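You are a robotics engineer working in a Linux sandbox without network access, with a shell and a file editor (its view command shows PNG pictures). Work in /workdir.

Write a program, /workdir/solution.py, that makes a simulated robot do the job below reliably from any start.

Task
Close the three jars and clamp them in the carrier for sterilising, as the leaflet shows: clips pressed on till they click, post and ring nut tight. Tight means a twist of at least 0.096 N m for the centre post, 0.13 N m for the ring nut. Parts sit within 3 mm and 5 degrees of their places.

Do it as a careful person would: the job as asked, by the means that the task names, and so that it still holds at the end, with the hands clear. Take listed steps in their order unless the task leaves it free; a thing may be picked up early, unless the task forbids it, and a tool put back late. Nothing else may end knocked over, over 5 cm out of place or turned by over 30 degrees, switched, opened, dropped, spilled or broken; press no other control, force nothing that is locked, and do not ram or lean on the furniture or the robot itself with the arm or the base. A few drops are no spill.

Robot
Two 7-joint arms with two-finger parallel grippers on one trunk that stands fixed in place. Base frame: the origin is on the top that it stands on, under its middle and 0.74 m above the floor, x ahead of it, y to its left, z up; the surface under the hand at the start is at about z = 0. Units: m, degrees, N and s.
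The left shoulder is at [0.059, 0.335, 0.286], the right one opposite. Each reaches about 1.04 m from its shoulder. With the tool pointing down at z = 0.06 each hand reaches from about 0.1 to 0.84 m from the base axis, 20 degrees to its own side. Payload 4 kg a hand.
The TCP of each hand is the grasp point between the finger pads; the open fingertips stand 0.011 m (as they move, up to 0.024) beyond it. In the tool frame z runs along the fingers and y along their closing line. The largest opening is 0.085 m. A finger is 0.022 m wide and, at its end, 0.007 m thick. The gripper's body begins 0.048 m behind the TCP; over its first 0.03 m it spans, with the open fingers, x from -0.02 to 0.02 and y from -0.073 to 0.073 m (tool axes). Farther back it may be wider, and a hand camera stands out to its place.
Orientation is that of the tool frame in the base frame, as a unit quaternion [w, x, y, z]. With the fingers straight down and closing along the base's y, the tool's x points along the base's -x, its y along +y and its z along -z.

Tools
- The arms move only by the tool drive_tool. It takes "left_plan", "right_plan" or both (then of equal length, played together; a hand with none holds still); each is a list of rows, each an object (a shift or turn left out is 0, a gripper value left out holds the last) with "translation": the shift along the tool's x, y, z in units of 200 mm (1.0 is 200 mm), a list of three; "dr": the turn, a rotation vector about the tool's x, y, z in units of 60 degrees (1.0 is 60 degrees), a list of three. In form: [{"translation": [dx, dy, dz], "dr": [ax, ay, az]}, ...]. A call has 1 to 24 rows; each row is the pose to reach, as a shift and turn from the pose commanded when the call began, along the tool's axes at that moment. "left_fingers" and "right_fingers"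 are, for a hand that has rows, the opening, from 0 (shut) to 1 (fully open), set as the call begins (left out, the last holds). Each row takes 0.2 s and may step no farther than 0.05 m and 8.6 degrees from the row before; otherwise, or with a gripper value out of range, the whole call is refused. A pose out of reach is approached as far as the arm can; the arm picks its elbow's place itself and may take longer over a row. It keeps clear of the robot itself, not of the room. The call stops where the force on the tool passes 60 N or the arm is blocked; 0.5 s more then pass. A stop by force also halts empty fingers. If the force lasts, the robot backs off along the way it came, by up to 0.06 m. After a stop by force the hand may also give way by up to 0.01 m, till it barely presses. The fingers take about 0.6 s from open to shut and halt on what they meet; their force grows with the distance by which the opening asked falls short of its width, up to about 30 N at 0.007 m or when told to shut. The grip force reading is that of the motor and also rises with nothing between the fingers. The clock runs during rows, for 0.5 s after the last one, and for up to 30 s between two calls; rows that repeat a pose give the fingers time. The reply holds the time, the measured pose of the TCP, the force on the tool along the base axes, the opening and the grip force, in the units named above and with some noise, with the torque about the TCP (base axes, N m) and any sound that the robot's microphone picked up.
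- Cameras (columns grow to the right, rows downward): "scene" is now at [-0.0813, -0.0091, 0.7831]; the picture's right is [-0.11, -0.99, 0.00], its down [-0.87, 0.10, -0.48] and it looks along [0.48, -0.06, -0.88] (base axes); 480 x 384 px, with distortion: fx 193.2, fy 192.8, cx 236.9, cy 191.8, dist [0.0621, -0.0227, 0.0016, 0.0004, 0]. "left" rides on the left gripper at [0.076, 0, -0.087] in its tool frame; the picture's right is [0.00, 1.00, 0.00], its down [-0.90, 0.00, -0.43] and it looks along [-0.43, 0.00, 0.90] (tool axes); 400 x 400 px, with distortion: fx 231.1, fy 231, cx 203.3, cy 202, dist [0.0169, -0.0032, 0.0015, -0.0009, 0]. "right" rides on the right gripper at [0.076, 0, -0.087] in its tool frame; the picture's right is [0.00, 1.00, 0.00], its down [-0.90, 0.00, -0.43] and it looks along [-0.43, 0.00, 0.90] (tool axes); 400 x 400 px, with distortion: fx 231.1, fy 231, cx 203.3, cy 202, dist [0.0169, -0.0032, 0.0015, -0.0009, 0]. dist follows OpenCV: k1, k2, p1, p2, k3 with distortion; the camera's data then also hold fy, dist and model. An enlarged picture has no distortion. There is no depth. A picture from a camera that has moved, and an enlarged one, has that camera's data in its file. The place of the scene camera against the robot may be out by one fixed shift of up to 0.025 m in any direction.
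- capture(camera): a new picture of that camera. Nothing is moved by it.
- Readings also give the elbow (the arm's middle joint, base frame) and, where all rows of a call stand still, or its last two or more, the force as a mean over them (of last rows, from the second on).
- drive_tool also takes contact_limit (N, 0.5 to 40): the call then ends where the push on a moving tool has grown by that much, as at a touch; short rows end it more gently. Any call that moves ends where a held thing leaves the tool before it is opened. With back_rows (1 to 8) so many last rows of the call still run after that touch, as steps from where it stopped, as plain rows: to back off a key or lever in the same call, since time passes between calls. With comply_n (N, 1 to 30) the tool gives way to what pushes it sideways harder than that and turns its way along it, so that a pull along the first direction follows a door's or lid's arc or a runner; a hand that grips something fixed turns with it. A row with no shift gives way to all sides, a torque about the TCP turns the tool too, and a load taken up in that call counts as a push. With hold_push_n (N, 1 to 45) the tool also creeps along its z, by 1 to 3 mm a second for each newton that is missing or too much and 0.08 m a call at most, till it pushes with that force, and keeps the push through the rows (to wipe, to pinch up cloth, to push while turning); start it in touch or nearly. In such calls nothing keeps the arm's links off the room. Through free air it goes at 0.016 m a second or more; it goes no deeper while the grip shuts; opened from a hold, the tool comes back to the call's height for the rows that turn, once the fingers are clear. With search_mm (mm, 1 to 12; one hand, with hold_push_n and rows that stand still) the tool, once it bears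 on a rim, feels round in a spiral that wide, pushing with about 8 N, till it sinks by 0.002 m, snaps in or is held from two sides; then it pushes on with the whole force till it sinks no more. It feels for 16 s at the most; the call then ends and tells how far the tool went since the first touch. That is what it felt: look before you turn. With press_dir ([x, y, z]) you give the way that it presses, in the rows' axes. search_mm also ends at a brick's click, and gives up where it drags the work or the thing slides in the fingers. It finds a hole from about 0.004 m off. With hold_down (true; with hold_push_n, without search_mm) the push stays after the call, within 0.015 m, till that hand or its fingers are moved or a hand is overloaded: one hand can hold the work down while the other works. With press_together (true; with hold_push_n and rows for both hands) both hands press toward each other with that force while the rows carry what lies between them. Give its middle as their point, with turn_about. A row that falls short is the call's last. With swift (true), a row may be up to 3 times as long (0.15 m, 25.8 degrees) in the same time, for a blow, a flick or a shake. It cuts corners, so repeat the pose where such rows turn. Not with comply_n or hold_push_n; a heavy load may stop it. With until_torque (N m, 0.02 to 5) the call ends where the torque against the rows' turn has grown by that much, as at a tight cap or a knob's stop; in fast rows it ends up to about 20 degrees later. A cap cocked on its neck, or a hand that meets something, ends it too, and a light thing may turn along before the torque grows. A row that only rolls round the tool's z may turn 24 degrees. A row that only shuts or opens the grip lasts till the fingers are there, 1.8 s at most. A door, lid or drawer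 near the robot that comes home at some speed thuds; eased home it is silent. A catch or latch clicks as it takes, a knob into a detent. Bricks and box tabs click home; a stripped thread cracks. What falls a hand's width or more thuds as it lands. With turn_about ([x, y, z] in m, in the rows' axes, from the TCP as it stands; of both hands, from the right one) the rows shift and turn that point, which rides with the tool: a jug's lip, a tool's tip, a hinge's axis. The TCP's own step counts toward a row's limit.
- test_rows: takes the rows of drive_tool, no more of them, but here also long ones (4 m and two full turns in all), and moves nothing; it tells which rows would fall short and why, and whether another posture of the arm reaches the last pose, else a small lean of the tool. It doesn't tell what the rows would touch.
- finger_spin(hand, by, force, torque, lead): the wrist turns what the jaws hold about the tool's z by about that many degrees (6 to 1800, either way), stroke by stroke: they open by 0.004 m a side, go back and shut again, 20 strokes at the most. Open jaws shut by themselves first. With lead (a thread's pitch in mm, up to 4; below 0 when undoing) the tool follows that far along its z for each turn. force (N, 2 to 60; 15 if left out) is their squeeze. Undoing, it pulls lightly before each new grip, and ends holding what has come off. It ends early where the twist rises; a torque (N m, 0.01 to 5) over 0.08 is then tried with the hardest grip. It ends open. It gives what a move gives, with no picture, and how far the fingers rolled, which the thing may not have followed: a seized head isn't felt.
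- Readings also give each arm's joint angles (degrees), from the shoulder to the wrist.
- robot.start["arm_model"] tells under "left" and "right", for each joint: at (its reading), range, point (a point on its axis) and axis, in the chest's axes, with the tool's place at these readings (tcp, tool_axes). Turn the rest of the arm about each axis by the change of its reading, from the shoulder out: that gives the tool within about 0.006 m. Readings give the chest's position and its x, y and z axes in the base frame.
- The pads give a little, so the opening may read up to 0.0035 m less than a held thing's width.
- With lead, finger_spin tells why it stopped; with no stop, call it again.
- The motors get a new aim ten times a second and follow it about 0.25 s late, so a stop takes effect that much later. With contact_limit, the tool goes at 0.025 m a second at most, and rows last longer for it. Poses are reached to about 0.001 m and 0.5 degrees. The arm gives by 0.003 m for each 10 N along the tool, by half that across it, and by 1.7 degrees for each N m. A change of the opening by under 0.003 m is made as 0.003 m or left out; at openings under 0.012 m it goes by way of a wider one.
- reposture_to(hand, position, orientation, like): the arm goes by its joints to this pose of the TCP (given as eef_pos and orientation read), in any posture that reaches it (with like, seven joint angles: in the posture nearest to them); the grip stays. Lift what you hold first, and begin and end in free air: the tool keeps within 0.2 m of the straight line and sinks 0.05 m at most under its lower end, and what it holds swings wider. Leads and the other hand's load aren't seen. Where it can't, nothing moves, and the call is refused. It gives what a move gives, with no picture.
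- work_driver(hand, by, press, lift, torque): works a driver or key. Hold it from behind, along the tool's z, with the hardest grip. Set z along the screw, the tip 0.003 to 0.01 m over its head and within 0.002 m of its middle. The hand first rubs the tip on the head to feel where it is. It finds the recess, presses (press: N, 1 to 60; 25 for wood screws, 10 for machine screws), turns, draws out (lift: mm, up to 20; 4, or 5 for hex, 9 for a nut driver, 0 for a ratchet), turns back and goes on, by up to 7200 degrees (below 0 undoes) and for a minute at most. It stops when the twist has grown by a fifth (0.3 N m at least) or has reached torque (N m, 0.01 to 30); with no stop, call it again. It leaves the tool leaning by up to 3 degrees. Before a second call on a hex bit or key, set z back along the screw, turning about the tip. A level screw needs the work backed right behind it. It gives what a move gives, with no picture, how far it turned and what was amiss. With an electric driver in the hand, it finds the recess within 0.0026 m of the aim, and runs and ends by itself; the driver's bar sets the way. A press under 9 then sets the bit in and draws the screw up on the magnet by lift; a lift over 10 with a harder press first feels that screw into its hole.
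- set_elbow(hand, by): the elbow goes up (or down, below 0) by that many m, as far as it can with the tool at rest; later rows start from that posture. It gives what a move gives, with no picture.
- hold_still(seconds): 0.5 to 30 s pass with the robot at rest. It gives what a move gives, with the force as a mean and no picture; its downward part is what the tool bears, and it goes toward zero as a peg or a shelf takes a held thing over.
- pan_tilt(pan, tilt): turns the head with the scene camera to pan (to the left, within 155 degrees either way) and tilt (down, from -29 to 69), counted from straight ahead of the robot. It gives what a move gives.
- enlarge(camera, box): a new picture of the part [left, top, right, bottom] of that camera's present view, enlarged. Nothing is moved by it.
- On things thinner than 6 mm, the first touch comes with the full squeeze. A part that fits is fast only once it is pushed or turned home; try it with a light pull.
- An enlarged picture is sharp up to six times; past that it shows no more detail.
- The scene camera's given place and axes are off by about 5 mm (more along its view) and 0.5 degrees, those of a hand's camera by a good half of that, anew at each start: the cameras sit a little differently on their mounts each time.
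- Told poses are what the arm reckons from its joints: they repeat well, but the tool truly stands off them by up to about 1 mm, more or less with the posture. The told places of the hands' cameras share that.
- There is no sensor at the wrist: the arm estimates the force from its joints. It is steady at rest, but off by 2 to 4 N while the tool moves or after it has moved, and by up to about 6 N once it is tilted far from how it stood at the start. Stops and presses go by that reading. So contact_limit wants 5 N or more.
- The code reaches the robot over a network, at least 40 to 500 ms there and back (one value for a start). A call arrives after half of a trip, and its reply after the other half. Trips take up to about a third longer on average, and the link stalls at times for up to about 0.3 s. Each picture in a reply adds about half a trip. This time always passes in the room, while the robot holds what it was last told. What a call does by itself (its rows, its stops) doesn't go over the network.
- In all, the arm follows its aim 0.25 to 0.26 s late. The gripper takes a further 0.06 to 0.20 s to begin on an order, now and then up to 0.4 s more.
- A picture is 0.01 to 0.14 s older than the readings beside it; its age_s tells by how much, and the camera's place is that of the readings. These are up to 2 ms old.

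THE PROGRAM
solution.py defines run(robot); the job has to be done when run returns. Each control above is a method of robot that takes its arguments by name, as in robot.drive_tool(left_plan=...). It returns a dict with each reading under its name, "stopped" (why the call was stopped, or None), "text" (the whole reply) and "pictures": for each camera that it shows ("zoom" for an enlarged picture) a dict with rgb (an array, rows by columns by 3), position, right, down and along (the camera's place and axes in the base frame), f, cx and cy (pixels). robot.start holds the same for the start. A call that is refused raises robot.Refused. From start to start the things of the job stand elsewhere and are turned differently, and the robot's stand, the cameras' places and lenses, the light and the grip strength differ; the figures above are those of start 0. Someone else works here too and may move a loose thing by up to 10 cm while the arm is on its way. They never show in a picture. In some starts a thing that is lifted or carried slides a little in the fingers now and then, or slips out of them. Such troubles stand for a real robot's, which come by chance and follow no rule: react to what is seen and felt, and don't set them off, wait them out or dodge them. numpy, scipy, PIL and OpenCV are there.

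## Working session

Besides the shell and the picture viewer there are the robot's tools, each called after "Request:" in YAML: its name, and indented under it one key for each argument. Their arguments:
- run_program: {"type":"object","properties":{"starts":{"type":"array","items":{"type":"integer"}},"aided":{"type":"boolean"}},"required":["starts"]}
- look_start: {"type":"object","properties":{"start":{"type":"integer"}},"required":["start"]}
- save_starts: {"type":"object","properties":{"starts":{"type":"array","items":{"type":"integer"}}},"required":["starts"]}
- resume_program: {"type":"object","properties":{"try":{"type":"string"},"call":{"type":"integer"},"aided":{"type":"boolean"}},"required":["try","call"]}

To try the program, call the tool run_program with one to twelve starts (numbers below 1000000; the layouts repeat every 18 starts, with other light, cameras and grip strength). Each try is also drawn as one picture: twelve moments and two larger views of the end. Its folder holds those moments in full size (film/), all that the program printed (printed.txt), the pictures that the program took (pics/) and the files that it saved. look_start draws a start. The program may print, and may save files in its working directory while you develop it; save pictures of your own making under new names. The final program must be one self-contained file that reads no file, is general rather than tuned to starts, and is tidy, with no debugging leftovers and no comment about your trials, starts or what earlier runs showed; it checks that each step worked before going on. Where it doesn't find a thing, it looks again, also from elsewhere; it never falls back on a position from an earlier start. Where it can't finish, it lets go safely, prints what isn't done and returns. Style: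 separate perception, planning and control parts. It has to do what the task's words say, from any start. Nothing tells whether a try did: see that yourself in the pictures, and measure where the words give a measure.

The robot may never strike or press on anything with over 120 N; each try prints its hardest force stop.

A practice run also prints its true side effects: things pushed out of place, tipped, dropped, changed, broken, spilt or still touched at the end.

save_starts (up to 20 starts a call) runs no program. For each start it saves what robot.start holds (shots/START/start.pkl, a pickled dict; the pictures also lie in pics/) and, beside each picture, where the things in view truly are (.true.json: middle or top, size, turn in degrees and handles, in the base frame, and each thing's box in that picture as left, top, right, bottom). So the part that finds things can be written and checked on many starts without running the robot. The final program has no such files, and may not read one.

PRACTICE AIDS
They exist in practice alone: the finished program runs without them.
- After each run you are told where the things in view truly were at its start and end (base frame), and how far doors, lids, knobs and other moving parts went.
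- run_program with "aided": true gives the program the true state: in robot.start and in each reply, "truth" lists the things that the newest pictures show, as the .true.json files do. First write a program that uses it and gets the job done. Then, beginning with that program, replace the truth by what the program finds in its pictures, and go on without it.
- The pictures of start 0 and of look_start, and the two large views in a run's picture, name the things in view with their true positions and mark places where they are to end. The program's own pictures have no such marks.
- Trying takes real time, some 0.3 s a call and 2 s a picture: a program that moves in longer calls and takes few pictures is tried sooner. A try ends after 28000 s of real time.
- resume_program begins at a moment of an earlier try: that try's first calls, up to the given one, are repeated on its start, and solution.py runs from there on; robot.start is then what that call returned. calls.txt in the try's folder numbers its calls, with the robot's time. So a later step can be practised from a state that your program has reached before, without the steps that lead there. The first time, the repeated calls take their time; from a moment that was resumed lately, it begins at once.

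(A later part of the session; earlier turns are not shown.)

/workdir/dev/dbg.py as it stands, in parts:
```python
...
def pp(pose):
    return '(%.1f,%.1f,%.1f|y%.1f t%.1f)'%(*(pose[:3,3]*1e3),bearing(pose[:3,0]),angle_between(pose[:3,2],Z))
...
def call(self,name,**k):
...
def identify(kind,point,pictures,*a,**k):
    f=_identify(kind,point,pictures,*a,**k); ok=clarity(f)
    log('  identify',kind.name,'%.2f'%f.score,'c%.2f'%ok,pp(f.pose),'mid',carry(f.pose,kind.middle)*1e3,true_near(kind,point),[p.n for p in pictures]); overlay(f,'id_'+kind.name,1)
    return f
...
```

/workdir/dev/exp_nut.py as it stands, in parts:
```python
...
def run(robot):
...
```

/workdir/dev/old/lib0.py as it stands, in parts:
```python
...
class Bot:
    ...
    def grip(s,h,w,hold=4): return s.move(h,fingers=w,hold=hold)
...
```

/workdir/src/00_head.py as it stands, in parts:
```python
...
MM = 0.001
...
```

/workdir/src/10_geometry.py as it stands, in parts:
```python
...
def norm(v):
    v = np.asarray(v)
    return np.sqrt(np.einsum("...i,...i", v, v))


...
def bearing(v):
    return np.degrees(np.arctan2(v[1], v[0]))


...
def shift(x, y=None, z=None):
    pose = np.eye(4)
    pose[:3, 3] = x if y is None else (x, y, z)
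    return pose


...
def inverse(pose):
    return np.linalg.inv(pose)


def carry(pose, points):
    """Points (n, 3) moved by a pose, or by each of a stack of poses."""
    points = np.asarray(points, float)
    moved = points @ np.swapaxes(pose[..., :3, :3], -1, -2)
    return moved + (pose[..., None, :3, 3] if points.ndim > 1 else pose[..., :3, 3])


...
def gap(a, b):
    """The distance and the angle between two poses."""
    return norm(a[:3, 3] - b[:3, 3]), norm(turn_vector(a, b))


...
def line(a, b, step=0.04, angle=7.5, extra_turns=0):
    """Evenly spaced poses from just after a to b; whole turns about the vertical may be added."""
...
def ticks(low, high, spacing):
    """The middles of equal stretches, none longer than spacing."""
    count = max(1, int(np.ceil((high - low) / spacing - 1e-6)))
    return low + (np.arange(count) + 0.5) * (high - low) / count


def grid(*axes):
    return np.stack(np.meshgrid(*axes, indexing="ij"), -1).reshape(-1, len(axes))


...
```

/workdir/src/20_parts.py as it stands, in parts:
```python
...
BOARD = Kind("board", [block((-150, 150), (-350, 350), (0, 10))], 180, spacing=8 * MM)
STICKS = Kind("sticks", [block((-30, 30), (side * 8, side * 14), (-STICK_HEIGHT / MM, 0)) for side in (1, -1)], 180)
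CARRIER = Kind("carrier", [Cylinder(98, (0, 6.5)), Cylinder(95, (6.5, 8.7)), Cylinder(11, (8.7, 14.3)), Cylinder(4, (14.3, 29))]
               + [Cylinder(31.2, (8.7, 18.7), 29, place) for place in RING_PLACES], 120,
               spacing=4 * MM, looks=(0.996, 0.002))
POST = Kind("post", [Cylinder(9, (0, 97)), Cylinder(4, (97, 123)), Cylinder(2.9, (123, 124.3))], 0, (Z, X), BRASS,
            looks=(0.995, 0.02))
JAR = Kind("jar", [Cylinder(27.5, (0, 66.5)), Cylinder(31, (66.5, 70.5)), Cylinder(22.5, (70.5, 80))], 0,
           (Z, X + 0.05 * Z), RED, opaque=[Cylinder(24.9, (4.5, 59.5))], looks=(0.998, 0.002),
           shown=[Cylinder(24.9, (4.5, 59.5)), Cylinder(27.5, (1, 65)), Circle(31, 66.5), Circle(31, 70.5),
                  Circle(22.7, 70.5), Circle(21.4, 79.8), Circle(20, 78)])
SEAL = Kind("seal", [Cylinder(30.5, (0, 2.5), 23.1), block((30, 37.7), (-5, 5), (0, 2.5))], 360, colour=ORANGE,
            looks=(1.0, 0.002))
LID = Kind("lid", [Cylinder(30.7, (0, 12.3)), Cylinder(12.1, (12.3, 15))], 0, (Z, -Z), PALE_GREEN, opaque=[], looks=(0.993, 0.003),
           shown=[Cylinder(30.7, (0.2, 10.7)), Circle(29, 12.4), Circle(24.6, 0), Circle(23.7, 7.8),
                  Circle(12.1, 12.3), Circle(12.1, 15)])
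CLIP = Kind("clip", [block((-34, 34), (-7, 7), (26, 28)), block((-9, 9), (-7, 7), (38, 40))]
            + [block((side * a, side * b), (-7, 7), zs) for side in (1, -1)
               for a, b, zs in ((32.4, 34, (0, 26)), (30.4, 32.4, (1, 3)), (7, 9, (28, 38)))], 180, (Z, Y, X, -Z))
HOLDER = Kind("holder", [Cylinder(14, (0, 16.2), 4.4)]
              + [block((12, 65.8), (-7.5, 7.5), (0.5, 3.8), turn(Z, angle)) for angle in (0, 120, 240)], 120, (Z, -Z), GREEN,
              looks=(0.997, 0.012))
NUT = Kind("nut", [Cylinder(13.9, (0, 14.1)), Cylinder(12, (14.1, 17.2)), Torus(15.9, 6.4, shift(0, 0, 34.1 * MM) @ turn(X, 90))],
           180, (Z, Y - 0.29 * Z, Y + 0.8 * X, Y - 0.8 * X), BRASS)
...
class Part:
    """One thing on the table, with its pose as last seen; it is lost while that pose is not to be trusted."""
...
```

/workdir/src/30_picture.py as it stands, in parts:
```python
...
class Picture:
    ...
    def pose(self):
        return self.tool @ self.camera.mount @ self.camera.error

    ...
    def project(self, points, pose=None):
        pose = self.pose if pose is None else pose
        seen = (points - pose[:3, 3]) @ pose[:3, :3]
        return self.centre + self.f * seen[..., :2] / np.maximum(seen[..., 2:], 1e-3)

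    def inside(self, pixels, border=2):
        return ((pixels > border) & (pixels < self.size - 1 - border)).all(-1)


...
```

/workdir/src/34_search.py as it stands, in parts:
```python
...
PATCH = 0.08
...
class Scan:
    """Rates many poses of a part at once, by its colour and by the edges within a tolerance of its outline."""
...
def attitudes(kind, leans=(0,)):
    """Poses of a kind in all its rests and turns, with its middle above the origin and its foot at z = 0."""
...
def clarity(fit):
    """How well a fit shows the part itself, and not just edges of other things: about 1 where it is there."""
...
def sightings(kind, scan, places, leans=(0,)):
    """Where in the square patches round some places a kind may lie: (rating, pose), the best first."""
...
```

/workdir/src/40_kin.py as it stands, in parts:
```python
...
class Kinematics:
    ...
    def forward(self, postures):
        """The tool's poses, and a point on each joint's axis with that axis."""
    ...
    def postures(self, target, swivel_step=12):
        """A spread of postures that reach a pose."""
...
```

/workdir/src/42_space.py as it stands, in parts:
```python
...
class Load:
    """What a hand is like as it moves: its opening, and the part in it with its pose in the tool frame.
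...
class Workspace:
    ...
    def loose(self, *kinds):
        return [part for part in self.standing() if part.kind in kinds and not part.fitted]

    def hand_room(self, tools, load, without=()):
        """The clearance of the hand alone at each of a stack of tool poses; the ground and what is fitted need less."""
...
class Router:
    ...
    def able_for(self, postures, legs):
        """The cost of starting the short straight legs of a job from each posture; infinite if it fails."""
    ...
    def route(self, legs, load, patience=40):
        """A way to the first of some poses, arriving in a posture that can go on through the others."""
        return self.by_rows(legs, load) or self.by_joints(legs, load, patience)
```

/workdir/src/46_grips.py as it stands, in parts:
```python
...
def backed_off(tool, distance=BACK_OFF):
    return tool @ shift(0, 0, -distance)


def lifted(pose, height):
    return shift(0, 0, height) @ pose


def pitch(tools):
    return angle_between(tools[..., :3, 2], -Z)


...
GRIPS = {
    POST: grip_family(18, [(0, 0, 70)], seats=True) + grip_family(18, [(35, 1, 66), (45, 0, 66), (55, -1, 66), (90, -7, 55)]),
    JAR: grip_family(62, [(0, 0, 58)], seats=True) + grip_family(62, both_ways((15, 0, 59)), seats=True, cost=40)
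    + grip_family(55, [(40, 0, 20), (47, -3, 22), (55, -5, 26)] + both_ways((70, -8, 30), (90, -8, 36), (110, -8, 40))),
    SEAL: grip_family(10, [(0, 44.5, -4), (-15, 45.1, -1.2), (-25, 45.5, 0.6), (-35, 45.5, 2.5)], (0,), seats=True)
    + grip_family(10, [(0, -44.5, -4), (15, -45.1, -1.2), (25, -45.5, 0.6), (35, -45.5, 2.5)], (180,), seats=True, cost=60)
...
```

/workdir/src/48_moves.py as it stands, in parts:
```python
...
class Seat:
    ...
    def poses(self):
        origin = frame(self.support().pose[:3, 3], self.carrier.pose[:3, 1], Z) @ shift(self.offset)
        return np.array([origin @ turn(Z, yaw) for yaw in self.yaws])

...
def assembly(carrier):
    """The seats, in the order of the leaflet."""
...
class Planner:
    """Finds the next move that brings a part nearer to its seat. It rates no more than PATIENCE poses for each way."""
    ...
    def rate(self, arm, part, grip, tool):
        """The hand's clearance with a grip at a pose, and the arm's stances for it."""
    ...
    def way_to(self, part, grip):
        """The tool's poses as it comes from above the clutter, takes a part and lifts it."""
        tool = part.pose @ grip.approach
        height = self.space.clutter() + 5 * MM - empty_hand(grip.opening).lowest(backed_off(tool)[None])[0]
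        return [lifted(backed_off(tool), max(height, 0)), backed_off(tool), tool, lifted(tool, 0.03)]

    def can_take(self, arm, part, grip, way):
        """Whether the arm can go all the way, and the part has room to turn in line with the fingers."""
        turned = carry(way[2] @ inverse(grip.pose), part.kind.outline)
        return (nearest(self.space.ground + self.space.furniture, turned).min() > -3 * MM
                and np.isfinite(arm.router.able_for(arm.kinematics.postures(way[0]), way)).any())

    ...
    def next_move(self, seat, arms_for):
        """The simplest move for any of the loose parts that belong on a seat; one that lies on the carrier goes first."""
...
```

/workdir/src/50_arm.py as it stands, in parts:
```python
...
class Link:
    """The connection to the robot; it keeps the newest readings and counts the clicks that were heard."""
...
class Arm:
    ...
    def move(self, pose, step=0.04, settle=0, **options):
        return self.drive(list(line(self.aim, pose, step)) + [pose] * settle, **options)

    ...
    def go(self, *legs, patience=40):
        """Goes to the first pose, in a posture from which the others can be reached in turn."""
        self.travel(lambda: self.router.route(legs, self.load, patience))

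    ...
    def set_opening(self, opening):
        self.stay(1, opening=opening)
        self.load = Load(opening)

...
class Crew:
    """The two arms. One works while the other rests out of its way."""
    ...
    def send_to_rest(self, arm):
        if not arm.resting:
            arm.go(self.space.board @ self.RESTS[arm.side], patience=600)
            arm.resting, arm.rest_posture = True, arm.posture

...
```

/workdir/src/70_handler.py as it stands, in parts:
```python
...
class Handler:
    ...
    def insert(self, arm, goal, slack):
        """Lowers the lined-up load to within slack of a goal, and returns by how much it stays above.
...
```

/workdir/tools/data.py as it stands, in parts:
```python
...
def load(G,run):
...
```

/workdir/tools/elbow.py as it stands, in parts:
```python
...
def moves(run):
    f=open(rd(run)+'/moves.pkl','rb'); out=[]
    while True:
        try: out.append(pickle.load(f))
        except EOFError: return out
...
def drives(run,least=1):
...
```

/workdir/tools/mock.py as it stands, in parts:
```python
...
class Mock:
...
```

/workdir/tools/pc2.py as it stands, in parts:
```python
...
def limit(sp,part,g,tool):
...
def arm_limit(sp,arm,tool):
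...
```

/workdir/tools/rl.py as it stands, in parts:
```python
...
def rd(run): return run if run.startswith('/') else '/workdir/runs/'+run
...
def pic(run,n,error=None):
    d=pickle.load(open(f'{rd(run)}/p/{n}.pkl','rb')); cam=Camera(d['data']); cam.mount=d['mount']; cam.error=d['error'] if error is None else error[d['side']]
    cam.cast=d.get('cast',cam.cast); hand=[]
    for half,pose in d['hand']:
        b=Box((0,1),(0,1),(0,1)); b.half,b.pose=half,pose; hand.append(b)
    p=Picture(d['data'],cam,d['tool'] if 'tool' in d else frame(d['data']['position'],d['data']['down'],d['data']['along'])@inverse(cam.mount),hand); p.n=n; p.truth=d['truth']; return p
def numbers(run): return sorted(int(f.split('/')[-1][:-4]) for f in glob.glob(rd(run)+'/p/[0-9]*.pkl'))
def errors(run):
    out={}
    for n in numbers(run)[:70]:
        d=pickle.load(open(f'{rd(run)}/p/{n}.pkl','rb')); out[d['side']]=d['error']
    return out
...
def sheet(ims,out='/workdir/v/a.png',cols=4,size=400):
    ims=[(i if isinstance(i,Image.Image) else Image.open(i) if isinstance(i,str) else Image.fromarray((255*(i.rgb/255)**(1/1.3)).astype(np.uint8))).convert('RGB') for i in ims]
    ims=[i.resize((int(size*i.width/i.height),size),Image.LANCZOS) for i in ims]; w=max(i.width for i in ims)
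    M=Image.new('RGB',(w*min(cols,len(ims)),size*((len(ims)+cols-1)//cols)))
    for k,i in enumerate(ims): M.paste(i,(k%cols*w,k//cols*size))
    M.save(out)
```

```bash
cd /workdir/tools; cat > /tmp/e2.py <<'E'
import sys; sys.path.insert(0,'/workdir/tools')
from elbow import *
data=[(r,)+d for r in('022_start14','022_start9','022_start11','022_start4') for d in drives(r,15)]
def follow(K_,q,path,damp=2e-5,wrot=1.0,W=np.ones(7),sub=1,null=0.0,it=3,mid=None,lim=0):
    q=q[None].copy(); prev=K_.forward(q)[0][0]; tr=[]
    for T in path:
        for Ts in (line(prev,T,step=norm(T[:3,3]-prev[:3,3])/sub+1e-9,angle=gap(prev,T)[1]/sub+1e-6) if sub>1 else [T]):
            for _ in range(it):
                tool,points,axes=K_.forward(q)
                spin=np.cross(tool[:,:3,:3],Ts[:3,:3],axis=-2).sum(-1)/2
                e=np.r_[Ts[:3,3]-tool[0,:3,3],wrot*spin[0]]
                J=np.concatenate([np.cross(axes,tool[:,None,:3,3]-points),wrot*axes],-1)[0].T
                Jp=W[:,None]*J.T@np.linalg.inv(J*W@J.T+damp*np.eye(6))
                q=q+np.degrees(Jp@e)
            if null:
                c=(K_.low+K_.high)/2; h=(K_.high-K_.low)/2; u=(q[0]-c)/h
                g=-(u**lim if lim else (q[0]-mid)/57)
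                n=np.linalg.svd(J)[2][-1]; q=q+null*n*(n@g)
        prev=T; tr.append(q[0])
    return np.array(tr)
def score(**k):
    E=[]
    for r,n,side,K_,q0,q1,path in data:
        kk=dict(k)
        if kk.get('mid')=='start': kk['mid']=q0
        if isinstance(kk.get('mid'),str): kk['mid']=K_.rest
        q=follow(K_,q0,path,**kk)[-1]; E.append(norm(K_.forward(q[None])[1][0,3]-K_.forward(q1[None])[1][0,3])*1e3)
    E=np.sort(E); return 'mean %.1f top %s'%(E.mean(),E[-6:].round())
print(len(data))
for k in [{},dict(sub=2),dict(sub=4),dict(damp=1e-3,it=8),dict(damp=1e-2,it=20),dict(wrot=0.3,damp=1e-3,it=8),dict(null=1,lim=1),dict(null=3,lim=3),dict(null=3,lim=7),dict(null=1,mid='rest'),dict(null=1,mid='start'),dict(W=np.array([.5,.5,1,1,1,1,1])),dict(W=np.array([1,1,1,1,.5,.5,.5]))]: print(k,score(**k))
for r,n,side,K_,q0,q1,path in data:
    if n in(209,200) and '14' in r: print(n); print(follow(K_,q0,path)[::2].round().astype(int),q1)
E
OMP_NUM_THREADS=1 python3 /tmp/e2.py
```

```text
127
{} mean 2.3 top [ 4.  4.  4.  8. 28. 49.]
{'sub': 2} mean 2.3 top [ 4.  4.  4.  7. 28. 53.]
{'sub': 4} mean 2.3 top [ 4.  4.  4.  6. 28. 55.]
{'damp': 0.001, 'it': 8} mean 2.3 top [ 4.  4.  4.  8. 28. 50.]
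{'damp': 0.01, 'it': 20} mean 2.3 top [ 4.  4.  4.  7. 29. 54.]
{'wrot': 0.3, 'damp': 0.001, 'it': 8} mean 2.3 top [ 4.  4.  4.  8. 28. 53.]
{'null': 1, 'lim': 1} mean 4.0 top [13. 14. 14. 15. 26. 45.]
{'null': 3, 'lim': 3} mean 3.3 top [10. 11. 11. 14. 30. 31.]
{'null': 3, 'lim': 7} mean 2.7 top [ 7.  8. 10. 10. 28. 41.]
{'null': 1, 'mid': 'rest'} mean 9.5 top [39. 40. 41. 41. 41. 42.]
{'null': 1, 'mid': 'start'} mean 2.4 top [ 5.  5.  7.  7. 27. 47.]
{'W': array([0.5, 0.5, 1. , 1. , 1. , 1. , 1. ])} mean 14.2 top [34. 35. 35. 35. 40. 76.]
{'W': array([1. , 1. , 1. , 1. , 0.5, 0.5, 0.5])} mean 31.7 top [83. 84. 85. 87. 87. 89.]
200
[[  15   30  -29  132  -55   19  -50]
 [  25   18  -16  130  -41   28  -71]
 [  39   15   -2  128  -20   31 -100]
 [  50   16    9  124   -3   38 -122]
 [  54   21   16  118    6   48 -135]
 [  54   28   20  111   10   58 -140]
 [  51   37   24  102   11   69 -142]
 [  46   48   27   91   12   81 -141]
 [  42   56   28   85   11   84 -142]
 [  41   62   27   85    9   79 -144]] [  47.7   65.5   39.2   85.2   -0.1   78.4 -134.4]
209
[[  38   36   47   88  -13   83 -139]
 [  41   34   45   91   -8   79 -131]
 [  45   31   43   94   -3   73 -124]
 [  48   27   40   99    2   67 -117]
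 [  51   24   38  103    7   60 -110]
 [  52   20   35  108   12   53 -102]
 [  52   16   33  113   15   47  -93]
 [  49   12   30  117   17   40  -80]
 [  44    9   26  121   14   34  -63]
 [  36    7   21  123    4   29  -38]
 [  26    7   15  123  -11   29   -7]
 [  17    9   10  121  -24   33   22]] [ -7.8  10.8 -16.4 119.1 -18.4  33.3  24. ]
```

```bash
cd /workdir; cat tools/plancheck.py tools/pc2.py tools/data.py | cut -c1-240
```

```text
"""Plans the moves for the parts as the pictures of run 013 show them, with a kinematic mock."""
import sys,time,pickle,os; sys.path.insert(0,'/workdir/tools')
from data import *
import mock
G=source('89'); globals().update({k:v for k,v in G.items() if not k.startswith('__')})
K={k.name:k for k in (POST,JAR,SEAL,LID,CLIP,HOLDER,NUT)}
HOOK=None
def parts_of(run):
    f=run+'/poses.pkl'
    if not os.path.exists(f):
        J=calibrated(G,run); out=[]
        for (tag,c),es in groups(J).items():
            fit=identify(K[tag],np.r_[c[:2],0.012 if tag=='seal' else 0.007],[e['pic'] for e in es])
            if clarity(fit)>PROOF: out.append((tag,fit.pose))
        pickle.dump((J['board'],out),open(f,'wb'))
    return pickle.load(open(f,'rb'))
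def pp(pose): return '(%.0f,%.0f,%.0f|y%.0f t%.0f)'%(*(pose[:3,3]*1e3),bearing(pose[:3,0]),angle_between(pose[:3,2],Z))
def simulate(start,board,poses,verbose=False):
    m=mock.Mock(start,G); crew=Crew(Link(m),board); sp=crew.space
    carrier=Part(CARRIER,board@CARRIER_ON_BOARD); carrier.fitted=True
    sp.parts=[carrier]+[Part(K[n],p) for n,p in poses]+[Part(STICKS,p) for n,p in poses if n=='seal']
    pl=Planner(sp)
    for seat in assembly(carrier):
        for _ in range(4):
            t=time.time(); t0=m.t; s=''
            try:
                mv=pl.next_move(seat,crew.arms_for); t1=time.time(); arm=crew.call_on(mv.arm); part=mv.part; tool=part.pose@mv.grip.approach
                s=f'{arm.side[0]} {part.kind.name} {pp(inverse(board)@part.pose)} w{mv.grip.width*1e3:.0f}/{gap(mv.grip.pose,mv.grip.approach)[1]:.0f} room {pl.grip_room(part,mv.grip,tool)*1e3:.1f} pitch {pitch(tool):.0f}->{pitch(mv.goals[0
                arm.set_opening(mv.grip.opening); legs=mv.way; arm.go(*legs); arm.move(backed_off(tool)); arm.move(tool); part.held=True; arm.load=Load(mv.grip.width,part,inverse(mv.grip.pose)); arm.move(lifted(tool,0.025))
                for i,goal in enumerate(mv.goals[:5]):
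                    tool=goal@mv.grip.pose; h=seat.rise+0.016 if mv.seats else 0.02; way=(way_in(part.kind,goal) if mv.seats else [goal])@mv.grip.pose
                    try: arm.go(lifted(tool,h),*way,backed_off(way[-1])); break
                    except Unreachable: s+=' (retry)'
                else: raise Setback('no way with load '+s)
                arm.move(tool); part.held=False; arm.set_opening(mv.grip.opening); arm.move(backed_off(tool))
                part.pose=goal if mv.seats else come_to_rest(part.kind,goal)
                if verbose or not mv.seats or 'retry' in s or m.t-t0>25: print('  ',s,'cpu %.1f+%.1f sim %.0f'%(t1-t,time.time()-t1,m.t-t0))
            except Setback as e:
                print('   FAIL',seat.kind.name,e,s); 
                if HOOK: HOOK(locals())
                seat.part=Part(seat.kind,seat.poses()[0]); break
            if mv.seats: part.fitted,seat.part=True,part; break
    print(start,'sim %.0f'%m.t)
if __name__=='__main__':
    for run in RUNS:
        s=int(run.split('start')[1])
        if len(sys.argv)>1 and str(s) not in sys.argv[1:]: continue
        board,poses=parts_of(run); simulate(s%18,board,poses,len(sys.argv)==2)
"""A planning scene in which all seats before a kind are filled."""
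import sys; sys.path.insert(0,'/workdir/tools')
from plancheck import *
np.set_printoptions(precision=1,suppress=True,linewidth=200)
def setup(layout,kind,filled=0,src=None):
    board,poses=src or pickle.load(open(f'/workdir/runs/013_start{18+layout}/poses.pkl','rb'))
    m=mock.Mock(layout,G); crew=Crew(Link(m),board); sp=crew.space
    carrier=Part(CARRIER,board@CARRIER_ON_BOARD); carrier.fitted=True
    sp.parts=[carrier]+[Part(K[n],p) for n,p in poses]+[Part(STICKS,p) for n,p in poses if n=='seal']
    for arm in sorted(crew.arms,key=lambda a:a.side): crew.send_to_rest(arm)
    for seat in assembly(carrier):
        if seat.kind is kind:
            if not filled: return crew,sp,Planner(sp),seat
            filled-=1
        loose=sp.loose(seat.kind)
        if loose and seat.kind is not kind: sp.parts.remove(loose[0])
        seat.part=Part(seat.kind,seat.poses()[0]); seat.part.fitted=True; sp.parts.append(seat.part)
def why(crew,pl,part,grips=None):
    sp=crew.space
    print('part',part.kind.name,pp(inverse(sp.board)@part.pose))
    part.pose=spun_level(part)
    for arm in crew.arms:
        for i,g in enumerate(grips or GRIPS[part.kind]):
            tool=part.pose@g.pose
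            if pitch(tool)<65 and abs(tool[2,1])<0.6:
                room=pl.grip_room(part,g,tool); st=arm.router.stances(tool)
                if room>-0.002: print(' ',arm.side[0],i,'w%.0f pitch %.0f slope %.0f az %.0f room %.1f stances %d'%(g.width*1e3,pitch(tool),np.degrees(np.arcsin(tool[2,1])),bearing(-tool[:3,2]),room*1e3,len(st[0])),'cost %.0f'%st[1].min() i
def limit(sp,part,g,tool):
    out=[]
    for w,tools in ((g.width,[tool,lifted(tool,0.02)]),(g.opening,[backed_off(tool,b) for b in (0,0.015,0.03,BACK_OFF)])):
        load=empty_hand(w); tools=np.array(tools); c=carry(tools,load.corners)
        for i,s in enumerate(sp.furniture+sp.ground):
            d=s.distance(c).min(0)+(0.002 if i>=len(sp.furniture) else -0.002); out.append((d.min(),'f%d/h%d'%(i,d.argmin()//8)))
        for o in sp.standing([part]):
            out.append((nearest(load.solids,carry(inverse(tools)@o.pose,o.kind.surface)).min(),o.kind.name))
    d,n=min(out); return '%.1f %s'%(d*1e3,n)
def arm_limit(sp,arm,tool):
    P=arm.kinematics.postures(tool)
    if not len(P): return 'noIK'
    slack=arm.kinematics.slack(P); room=sp.arm_room(arm,P); ok=slack>8
    if not ok.any(): return 'slack %.0f j%d'%(slack.max(),np.minimum(P-arm.kinematics.low,arm.kinematics.high-P)[slack.argmax()].argmin()+1)
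    q=P[ok][room[ok].argmax()]; _,c,r=sp.balls(arm,q[None]); c=c[0]; n=len(sp.LINK_BALLS); out=[]
    for i,s in enumerate(sp.furniture): d=s.distance(c[:n])-r[:n]; out.append((d.min(),'f%d/b%d'%(i,d.argmin())))
    d=nearest(sp.columns,c[7:])-r[7:]; out.append((d.min(),'col/b%d'%(7+d.argmin())))
    o=[a for a in sp.arms if a is not arm][0]; d=norm(c[:,None]-sp.balls(o,(o.rest_posture if arm.resting else o.posture)[None])[1][0])-r-r[:,None]-0.02; out.append((d.min(),'other b%d-%d'%np.unravel_index(d.argmin(),d.shape)))
    d=norm(c[n:,None]-c[None,:4])-r[:4]-r[n:,None]; out.append((d.min(),'own'))
    d,w=min(out); return '%.0f(%.0f) %s'%(room[ok].max()*1e3,d*1e3,w)
def show(crew,sp,pl,part,n=6,least=-1):
    print(part.kind.name,pp(inverse(sp.board)@part.pose),carry(inverse(sp.board),part.middle())*1e3,'axes',part.pose[:3,:3].T.round(2).tolist())
    R=[]; part.pose=spun_level(part)
    for i,g in enumerate(GRIPS[part.kind]):
        tool=part.pose@getattr(g,'approach',g.pose)
        if pitch(tool)<60 and abs(tool[2,1])<0.6: R.append((pl.grip_room(part,g,tool),i,g,tool))
    R=[r for r in sorted(R,key=lambda r:-r[0]) if r[0]>least]
    for r,i,g,tool in R[::max(1,len(R)//n)] if least>-1 else R[:n]:
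        print('  ',i,'w%.0f pitch %.0f slope %.0f az %.0f camaz %.0f'%(g.width*1e3,pitch(tool),np.degrees(np.arcsin(tool[2,1])),bearing(-tool[:3,2]),bearing(tool[:3,0])),limit(sp,part,g,tool),[arm_limit(sp,a,tool) for a in crew.arms])
def best(crew,sp,pl,part,n=6,least=0.0,grips=None):
    print(part.kind.name,pp(inverse(sp.board)@part.pose),carry(inverse(sp.board),part.middle())*1e3)
    part.pose=spun_level(part); R=[]
    for i,g in enumerate(grips or GRIPS[part.kind]):
        tool=part.pose@getattr(g,'approach',g.pose)
        if pitch(tool)<62 and abs(tool[2,1])<0.65:
            r=pl.grip_room(part,g,tool)
            if r>least:
                rooms=[]
                for a in crew.arms:
                    P=a.kinematics.postures(tool); P=P[a.kinematics.slack(P)>8] if len(P) else P
                    rooms.append(sp.arm_room(a,P).max() if len(P) else -1)
                R.append((min(max(rooms),0.02)+min(r,0.005)*3,i,g,tool))
    print('  ',len(R),'with room')
    for r,i,g,tool in sorted(R,key=lambda r:-r[0])[:n]:
        print('  ',i,'w%.0f pitch %.0f slope %.0f az %.0f camaz %.0f'%(g.width*1e3,pitch(tool),np.degrees(np.arcsin(tool[2,1])),bearing(-tool[:3,2]),bearing(tool[:3,0])),limit(sp,part,g,tool),[arm_limit(sp,a,tool) for a in crew.arms])
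"""Loads the pictures of a look-only run as Picture objects."""
import json,glob,re,sys,numpy as np
from PIL import Image
def source(upto='99'):
    G={}
    for f in sorted(glob.glob('/workdir/src/*.py')):
        if f.split('/')[-1][:2]<=upto: exec(compile(open(f).read(),f,'exec'),G)
    return G
def read(f):
    d=json.load(open(f.replace('.png','.json'))); d['rgb']=np.array(Image.open(f).convert('RGB')); return d
def load(G,run):
    J=json.load(open(run+'/log.json')); files=sorted(glob.glob(run+'/pics/*zoom.png'))
    assert len(files)==len(J['log']),(run,len(files),len(J['log']))
    cams={s:G['Camera'](read(f'{run}/pics/000_{s}.png')) for s in('left','right','scene')}
    for s in('left','right'): cams[s].mount=np.array(J['mounts'][s])
    for f,e in zip(files,J['log']):
        e['file']=f; d=read(f); e['pic']=G['Picture'](d,cams[e['side']],G['frame'](d['position'],d['down'],d['along'])@np.linalg.inv(cams[e['side']].mount),G['hand_solids'](e['opening']) if 'opening' in e else ())
    J['cams']=cams; J['board']=np.array(J['board'])
    return J
RUNS=sorted(r for r in glob.glob('/workdir/runs/01[34]_start*') if glob.glob(r+'/log.json'))
def truth_pose(G,t):
    """pose of an untilted or flat-lying part from its truth entry (None if not determined)"""
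    shift,turn,Z,X=G['shift'],G['turn'],G['Z'],G['X']; n=t['name'].split()[-1]; c=np.array(t['centre'])
    if t['tilt']==0:
        z={'seal':0.018}.get(n,0.01 if t['foot_top_z'][0]>0.005 else 0)
        if n=='holder':
            R=turn(Z,t['yaw']-90); return shift(c[0],c[1],z)@R@shift(*HOLDER_OFF,0)
        return shift(c[0],c[1],z)@turn(Z,t['yaw']-90 if n=='seal' else t['yaw'])
    if n=='clip' and t['tilt']==90: return shift(c[0],c[1],0.017)@turn(Z,t['yaw'])@turn(X,90)@shift(0,0,-0.02)
HOLDER_OFF=(-0.0128,0)
def groups(J):
    out={}
    for e in J['log']:
        if 'truth' in e: out.setdefault((e['tag'],tuple(e['truth']['centre'])),[]).append(e)
    return out
def calibrate_left(G,J):
    S=G['Kind']('s',[G['moved'](s,G['shift'](x,0,0)) for x in(-0.096,0,0.096) for s in G['SEAL'].solids],360)
    g=J['board']@G['shift'](0.0037,0.29,0.018)@G['turn'](G['Z'],180)
    return G['Fit'](S,g,[e['pic'] for e in J['log'] if e['tag']=='seal'],G['leeway']((1,1,0.2),0.1),(0.004,0.003,0.002,0.001,0.0006,0.0004),calibrate=True)
def calibrated(G,run):
    """loads a run and calibrates both hand cameras on the carrier"""
    J=load(G,run); g=J['board']@G['shift'](0.04,0,0.01)@G['turn'](G['Z'],60); J['carrier']={}
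    for s in('left','right'):
        J['carrier'][s]=G['Fit'](G['CARRIER'],g,[e['pic'] for e in J['log'] if e['tag']=='carrier' and e['side']==s],G['leeway']((5,5,0.2),(0.1,0.1,5)),(0.004,0.003,0.002,0.001,0.0006,0.0004),calibrate=True)
    return J
```

```bash
cd /workdir/tools; cat > st.py <<'E'
"""A planning scene from a state that a development run saved."""
from pc2 import *
import glob
KK={k.name:k for k in (BOARD,STICKS,CARRIER,POST,JAR,SEAL,LID,CLIP,HOLDER,NUT)}
def scene(run,n,call=None):
    S=pickle.load(open(f'/workdir/runs/{run}/state{n}.pkl','rb')); m=mock.Mock(int(run.split('start')[1]),G); crew=Crew(Link(m),S['board']); sp=crew.space
    for name,pose,*flags in S['parts']:
        p=Part(KK[name],pose); p.held,p.lost,p.fitted=flags; sp.parts.append(p)
    seats=assembly(sp.parts[0])
    for seat,i in zip(seats,S['seats']): seat.part=None if i is None else sp.parts[i]
    if call:
        f=open(f'/workdir/runs/{run}/moves.pkl','rb')
        while True:
            c,name,k,b,a=pickle.load(f)
            if c>=call: break
        for h in m.k: m.q[h]=np.array(a[h+'_joint angles']); m.aim[h]=m.k[h].forward(m.q[h][None])[0][0]
        crew.arms[0].link.call('hold_still',seconds=0.5)
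        for arm,s in zip(crew.arms,S['arms']): arm.aim=arm.tool; arm.rest_posture=s['rest']; arm.resting=s['resting']
    else:
        for arm in sorted(crew.arms,key=lambda a:a.side): crew.send_to_rest(arm)
    return crew,sp,Planner(sp),seats
def say(mv): return f'{mv.arm.side} {mv.part.kind.name} {pp(mv.part.pose)} w{mv.grip.width*1e3:.0f}/{gap(mv.grip.pose,mv.grip.approach)[1]:.0f} pitch {pitch(mv.part.pose@mv.grip.approach):.0f}->{pitch(mv.goals[0]@mv.grip.pose):.0f} {"SEAT" if mv.seats else "DOWN"} {[pp(g) for g in mv.goals[:3]]} cost {mv.cost:.0f}'
E
cat > /tmp/n9.py <<'E'
import sys; sys.path.insert(0,'/workdir/tools')
from st import *
crew,sp,pl,seats=scene('022_start9',62,60)
mv=pl.next_move(seats[-1],crew.arms_for); print(say(mv))
arm=mv.arm; part=mv.part; tool=part.pose@mv.grip.approach
arm.set_opening(mv.grip.opening); arm.go(*mv.way); arm.move(tool); part.held=True
arm.load=Load(mv.grip.width,part,inverse(mv.grip.pose)); arm.move(lifted(tool,0.025)); print(arm.posture, pp(inverse(arm.load.hold)))
for dz in (0,0.0017):
  hold=shift(0,0,0)@inverse(mv.grip.pose)@shift(0,0,0); hold=inverse(tool)@lifted(tool@hold,-dz); arm.load=Load(mv.grip.width,part,hold)
  for goal in mv.goals:
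    t=goal@inverse(hold); legs=[lifted(t,0.02),t,backed_off(t)]
    P=arm.kinematics.postures(legs[0]); c=arm.router.able_for(P,legs)
    print(pp(goal),'az %.0f'%bearing(-t[:3,2]),'able',np.isfinite(c).sum(),'min %.0f'%c.min(),'hand room',sp.hand_room(np.array([lifted(t,h) for h in(0,0.02,0.05,0.1,0.15)]),arm.load)*1e3,'route',bool(arm.router.route(legs,arm.load)))
E
OMP_NUM_THREADS=1 python3 /tmp/n9.py
```

```text
left nut (196,-37,14|y102 t90) w28/0 pitch 18->53 DOWN ['(250,-16,15|y180 t22)'] cost 652
[ 45.3  33.9 -11.1 121.5 -28.8  24.7 -39.2] (4,20,14|y-100 t105)
(250,-16,15|y180 t22) az -102 able 0 min inf hand room [ 2.9 22.9 30.  30.  30. ] route False
(250,-16,15|y180 t22) az -102 able 0 min inf hand room [ 3.5 23.5 30.  30.  30. ] route False
```

```bash
cd /workdir/tools; cat > /tmp/s4.py <<'E'
import sys; sys.path.insert(0,'/workdir/tools')
from st import *
crew,sp,pl,seats=scene('021_start4',781)
seat=[s for s in seats if not s.part][0]; part=sp.loose(SEAL)[0]; print(pp(part.pose),pp(seat.poses()[0]))
for i,g in enumerate(GRIPS[SEAL]):
    t=part.pose@g.pose; e=seat.poses()[0]@g.pose
    print(i,'pick',limit(sp,part,g,t),[arm_limit(sp,a,t) for a in crew.arms],'take',[pl.can_take(a,part,g,pl.way_to(part,g)) for a in crew.arms],'| place',limit(sp,part,g,e),[arm_limit(sp,a,e) for a in crew.arms])
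print(say(pl.next_move(seat,crew.arms_for)))
E
OMP_NUM_THREADS=1 python3 /tmp/s4.py
```

```text
(223,235,18|y-180 t0) (383,-104,90|y-60 t0)
0 pick 3.5 sticks ['noIK', '20(20) other b8-0'] take [np.False_, np.True_] | place 3.0 jar ['54(54) other b8-14', '87(87) f4/b0']
1 pick 3.3 sticks ['noIK', '34(34) other b8-13'] take [np.False_, np.True_] | place 2.8 jar ['67(136) other b8-14', '67(80) f1/b4']
2 pick 3.3 sticks ['slack 8 j4', '9(9) other b8-13'] take [np.True_, np.False_] | place 2.9 jar ['51(178) f11/b10', '51(72) f4/b0']
3 pick 3.1 sticks ['71(71) col/b12', '8(8) other b8-12'] take [np.True_, np.False_] | place -5.4 post ['36(181) f11/b10', '36(83) f4/b0']
4 pick 3.5 sticks ['noIK', '4(4) col/b15'] take [np.False_, np.False_] | place 3.0 jar ['54(54) other b8-14', '87(87) f4/b0']
5 pick 3.3 sticks ['noIK', '22(22) col/b15'] take [np.False_, np.True_] | place 2.8 jar ['67(134) other b15-12', '67(80) f1/b4']
6 pick 3.3 sticks ['slack 8 j4', '9(9) other b8-13'] take [np.True_, np.False_] | place 2.9 jar ['51(145) other b15-12', '51(72) f4/b0']
7 pick 3.1 sticks ['50(50) col/b15', '8(8) other b8-12'] take [np.True_, np.False_] | place -1.9 post ['36(161) other b15-12', '36(83) f4/b0']
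8 pick 1.7 sticks ['noIK', '20(20) other b8-0'] take [np.False_, np.True_] | place 1.2 jar ['53(53) other b8-14', '87(87) f4/b0']
9 pick 2.3 sticks ['slack 0 j4', '30(30) other b8-13'] take [np.False_, np.True_] | place 1.8 jar ['71(136) other b8-14', '71(78) f1/b4']
10 pick 3.0 sticks ['68(68) col/b12', '6(6) other b8-13'] take [np.True_, np.False_] | place 2.6 jar ['55(182) f11/b10', '55(72) f4/b0']
left seal (223,235,18|y-180 t0) w10/0 pitch 25->25 SEAT ['(383,-104,90|y-60 t0)'] cost 785
```

```bash
cd /workdir/tools; cat > /tmp/g4.py <<'E'
import sys; sys.path.insert(0,'/workdir/tools')
from rl import *
run='021_start4'; P=np.array([0.244,-0.412,0.016]); ims=[]; 
for n in numbers(run):
    if n>623: break
    p=pic(run,n); u=p.project(P[None])[0]
    if p.inside(u[None])[0] and carry(inverse(p.pose),P)[2]>0:
        r=int(0.055*p.f/norm(p.pose[:3,3]-P)); im=Image.fromarray((255*(p.rgb/255)**(1/1.3)).astype(np.uint8)).crop((int(u[0])-r,int(u[1])-r,int(u[0])+r,int(u[1])+r))
        print(n,p.rgb.shape,u.round(),r,(p.pose[:3,3]*1e3).round()); ims.append(im)
sheet(ims[:8],cols=4,size=300)
E
OMP_NUM_THREADS=1 python3 /tmp/g4.py; cd ..; grep -n "search\|survey\|calibrate" runs/021_start4/log.txt | cut -c1-170
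```

```text
2 (384, 480, 3) [412. 223.] 22 [-86. -13. 780.]
34 (400, 400, 3) [115. 340.] 61 [ 182. -279.  337.]
37 (400, 400, 3) [103.  99.] 59 [ 314. -255.  337.]
191 (400, 400, 3) [379. 104.] 122 [ 513. -233.  285.]
194 (400, 400, 3) [386. 318.] 127 [ 315. -118.  284.]
200 (400, 400, 3) [334. 228.] 144 [ 513. -250.  298.]
203 (400, 400, 3) [251. 389.] 129 [ 315. -134.  299.]
365 (400, 400, 3) [155. 370.] 136 [ 184. -169.  295.]
442 (400, 400, 3) [300.  13.] 60 [ 212. -187.  336.]
445 (400, 400, 3) [298.  89.] 66 [ 314. -336.  337.]
16:[22|39s] calibrate right [ 0.1 -0.6 -1.7] [-0.24, -0.02, 0.11] carrier (354.7,-54.8,10.0|y60.1 t0.0) cpu 1.5
40:[55|95s] calibrate left [1.4 1.1 1.7] [-0.07, 0.0, 0.1] carrier (355.1,-54.7,10.0|y60.1 t0.0) cpu 1.6
191:[249|433s] search 80 places leans (0,) dismissed 5 missing ['clip'] cpu 74.6
309:[365|912s] search 80 places leans (24,) dismissed 10 missing ['clip'] cpu 371.5
346:[411|995s] search 9 places leans (0, 24) dismissed 15 missing ['clip'] cpu 17.3
417:[500|1198s] search 80 places leans (0,) dismissed 5 missing ['clip'] cpu 126.2
483:[570|1438s] search 80 places leans (24,) dismissed 10 missing ['clip'] cpu 200.1
526:[622|1538s] search 12 places leans (0, 24) dismissed 15 missing ['clip'] cpu 30.4
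527:[622|1538s] survey board (314.8,-55.1,0.0|y0.1 t0.0) missing ['clip'] cpu 838.9
```

View /workdir/v/a.png

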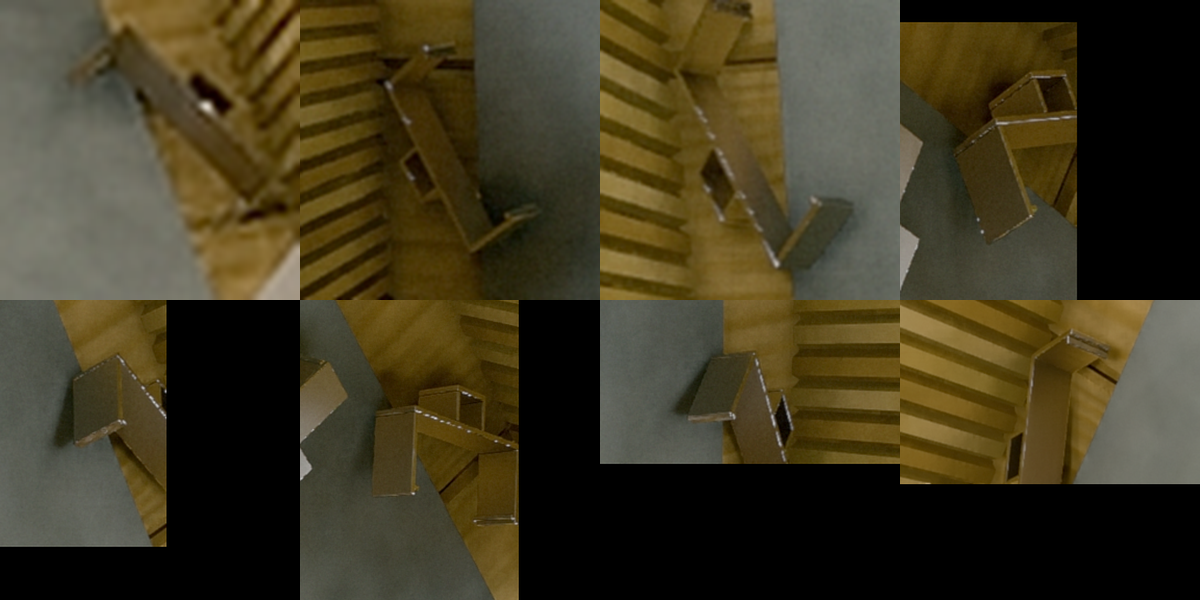

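```bash
cd /workdir/tools; cat > /tmp/g5.py <<'E'
import sys; sys.path.insert(0,'/workdir/tools')
from rl import *
run='021_start4'; P=np.array([0.244,-0.412,0.016]); err=errors(run)
S=pickle.load(open(rd(run)+'/state623.pkl','rb')); board=S['board']
tiles=[n for n in numbers(run) if 22<n<75 and n not in(46,49,52,55)]
last={s:pic(run,n).camera.cast for s,n in(('right',200),)} if hasattr(pic(run,200),'camera') else None
pics=[pic(run,n,err) for n in tiles]; print(tiles,[ (p.pose[:3,3]*1e3).round().tolist() for p in pics[:7]])
f=identify(CLIP,np.r_[P[:2],0.004],[pic(run,n,err) for n in(34,37,200)]); print('true',f.score,clarity(f),pp(f.pose),carry(f.pose,CLIP.middle)*1e3,f.pose[2,:3].round(2).tolist(),carry(f.pose,CLIP.hull)[:,2].min())
scan=Scan(pics,2.5*MM); print('rate true',scan.rate(CLIP,f.pose[None],np.zeros((1,3))))
pickle.dump(f.pose,open('/tmp/true4.pkl','wb'))
for level in(0,0.004,0.008):
  for leans in((0,),(13,),(24,)):
    places=carry(board,grid(ticks(-0.24,0.24,PATCH),(-0.36,),(level,))); t=time.time()
    L=sightings(CLIP,scan,places,leans); 
    print(level,leans,len(attitudes(CLIP,leans)),'%.1fs'%(time.time()-t),['%.2f%s'%(r,'*' if norm(carry(p,CLIP.middle)-P)<0.015 else '(%.0f,%.0f)'%tuple(carry(p,CLIP.middle)[:2]*1e3)) for r,p in L[:8]])
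E
OMP_NUM_THREADS=1 python3 /tmp/g5.py; grep "identify clip" ../runs/021_start4/log.txt | cut -c1-120 | sed -E 's/ +/ /g' | awk '{print $1,$4,$5,$8,$9,$10,$11}' | head -24
```

```text
[25, 28, 31, 34, 37, 41, 45, 48, 51, 58, 61, 64, 67, 70, 73] [[505.0, -147.0, 336.0], [315.0, -147.0, 336.0], [123.0, -149.0, 336.0], [182.0, -279.0, 337.0], [314.0, -255.0, 337.0], [506.0, -335.0, 337.0], [355.0, -53.0, 278.0]]
true 0.5398231660772027 0.7324394846815843 (233.6,-396.9,24.5|y32.2 t113.3) [ 244.6 -411.6   16.6] [0.18, 0.9, -0.4] 0.0007794817901853289
rate true [[0.3]]
0 (0,) 88 0.2s ['0.21(97,-454)', '0.21*', '0.19(170,-430)', '0.19(200,-397)', '0.19(367,-413)', '0.19(77,-387)', '0.19(410,-413)', '0.19(387,-410)']
0 (13,) 704 1.5s ['0.34(310,-393)', '0.24(407,-410)', '0.24(420,-410)', '0.24(87,-377)', '0.23*', '0.23(390,-410)', '0.23(367,-410)', '0.22(197,-404)']
0 (24,) 704 1.4s ['0.32(137,-434)', '0.30(317,-383)', '0.28(184,-404)', '0.26*', '0.25(100,-450)', '0.24(297,-403)', '0.24(387,-410)', '0.24(320,-410)']
0.004 (0,) 88 0.2s ['0.22(97,-454)', '0.20*', '0.20(410,-410)', '0.19(200,-397)', '0.18(317,-383)', '0.18(310,-397)', '0.18(160,-427)', '0.18(344,-430)']
0.004 (13,) 704 1.4s ['0.33(310,-390)', '0.26(77,-454)', '0.26(407,-410)', '0.25(100,-447)', '0.24(370,-410)', '0.23(424,-410)', '0.23(84,-380)', '0.23*']
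0.004 (24,) 704 1.4s ['0.30(137,-430)', '0.29(77,-454)', '0.29(317,-383)', '0.27(184,-400)', '0.26(100,-447)', '0.25(297,-400)', '0.24(324,-407)', '0.24(187,-387)']
0.008 (0,) 88 0.2s ['0.24(77,-454)', '0.22(97,-450)', '0.21*', '0.21(317,-383)', '0.19(174,-427)', '0.19(410,-410)', '0.19(310,-393)', '0.19(200,-394)']
0.008 (13,) 704 1.5s ['0.35(310,-390)', '0.31(77,-454)', '0.23(100,-444)', '0.23(410,-410)', '0.23(87,-377)', '0.22(184,-397)', '0.22(317,-377)', '0.22(424,-410)']
0.008 (24,) 704 1.5s ['0.30(317,-380)', '0.30(140,-430)', '0.29(184,-400)', '0.29(77,-450)', '0.26(324,-403)', '0.24(294,-400)', '0.23(100,-444)', '0.22(160,-430)']
[194|344s] 0.80 c1.25 mid [ 314.9 -344.9
[203|358s] 0.77 c1.24 mid [ 315. -344.4
[212|372s] 0.73 c1.07 mid [ 448.4 -358.
[222|389s] 0.44 c0.56 mid [353.1 286.5 34.3]
[231|404s] 0.35 c0.40 mid [325.9 299. 19.5]
[240|419s] 0.29 c0.37 mid [362.4 295.9 20.5]
[249|433s] 0.34 c0.39 mid [401.3 303. 40.8]
[329|801s] 0.28 c0.35 mid [ 60.1 271.7
[341|827s] 0.22 c0.28 mid [ 44.5 274.
[365|912s] 0.32 c0.36 mid [ 185.2 -408.
[375|936s] 0.22 c0.25 mid [303.2 -36. 34.9]
[384|951s] 0.25 c0.25 mid [295.3 -63.5 29.
[393|965s] 0.23 c0.25 mid [370.8 -1.8 40.
[402|980s] 0.24 c0.29 mid [297.9 -75.6 43.1]
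[411|995s] 0.21 c0.25 mid [318.7 -65.5 53.8]
[458|1076s] 0.27 c0.37 mid [322.9 302.6 30.1]
[467|1090s] 0.41 c0.45 mid [343.6 299.4 18.8]
[482|1166s] 0.24 c0.29 mid [ 77.6 -405.
[491|1184s] 0.38 c0.49 mid [409.3 298.5 20.6]
[500|1198s] 0.38 c0.53 mid [359.5 298.6 19.9]
[509|1241s] 0.42 c0.56 mid [316.6 299. 19.3]
[522|1268s] 0.30 c0.39 mid [ 61.7 277.2
[531|1283s] 0.49 c0.60 mid [387. 294.5 23.3]
[545|1314s] 0.31 c0.37 mid [ 47. 276.6
```

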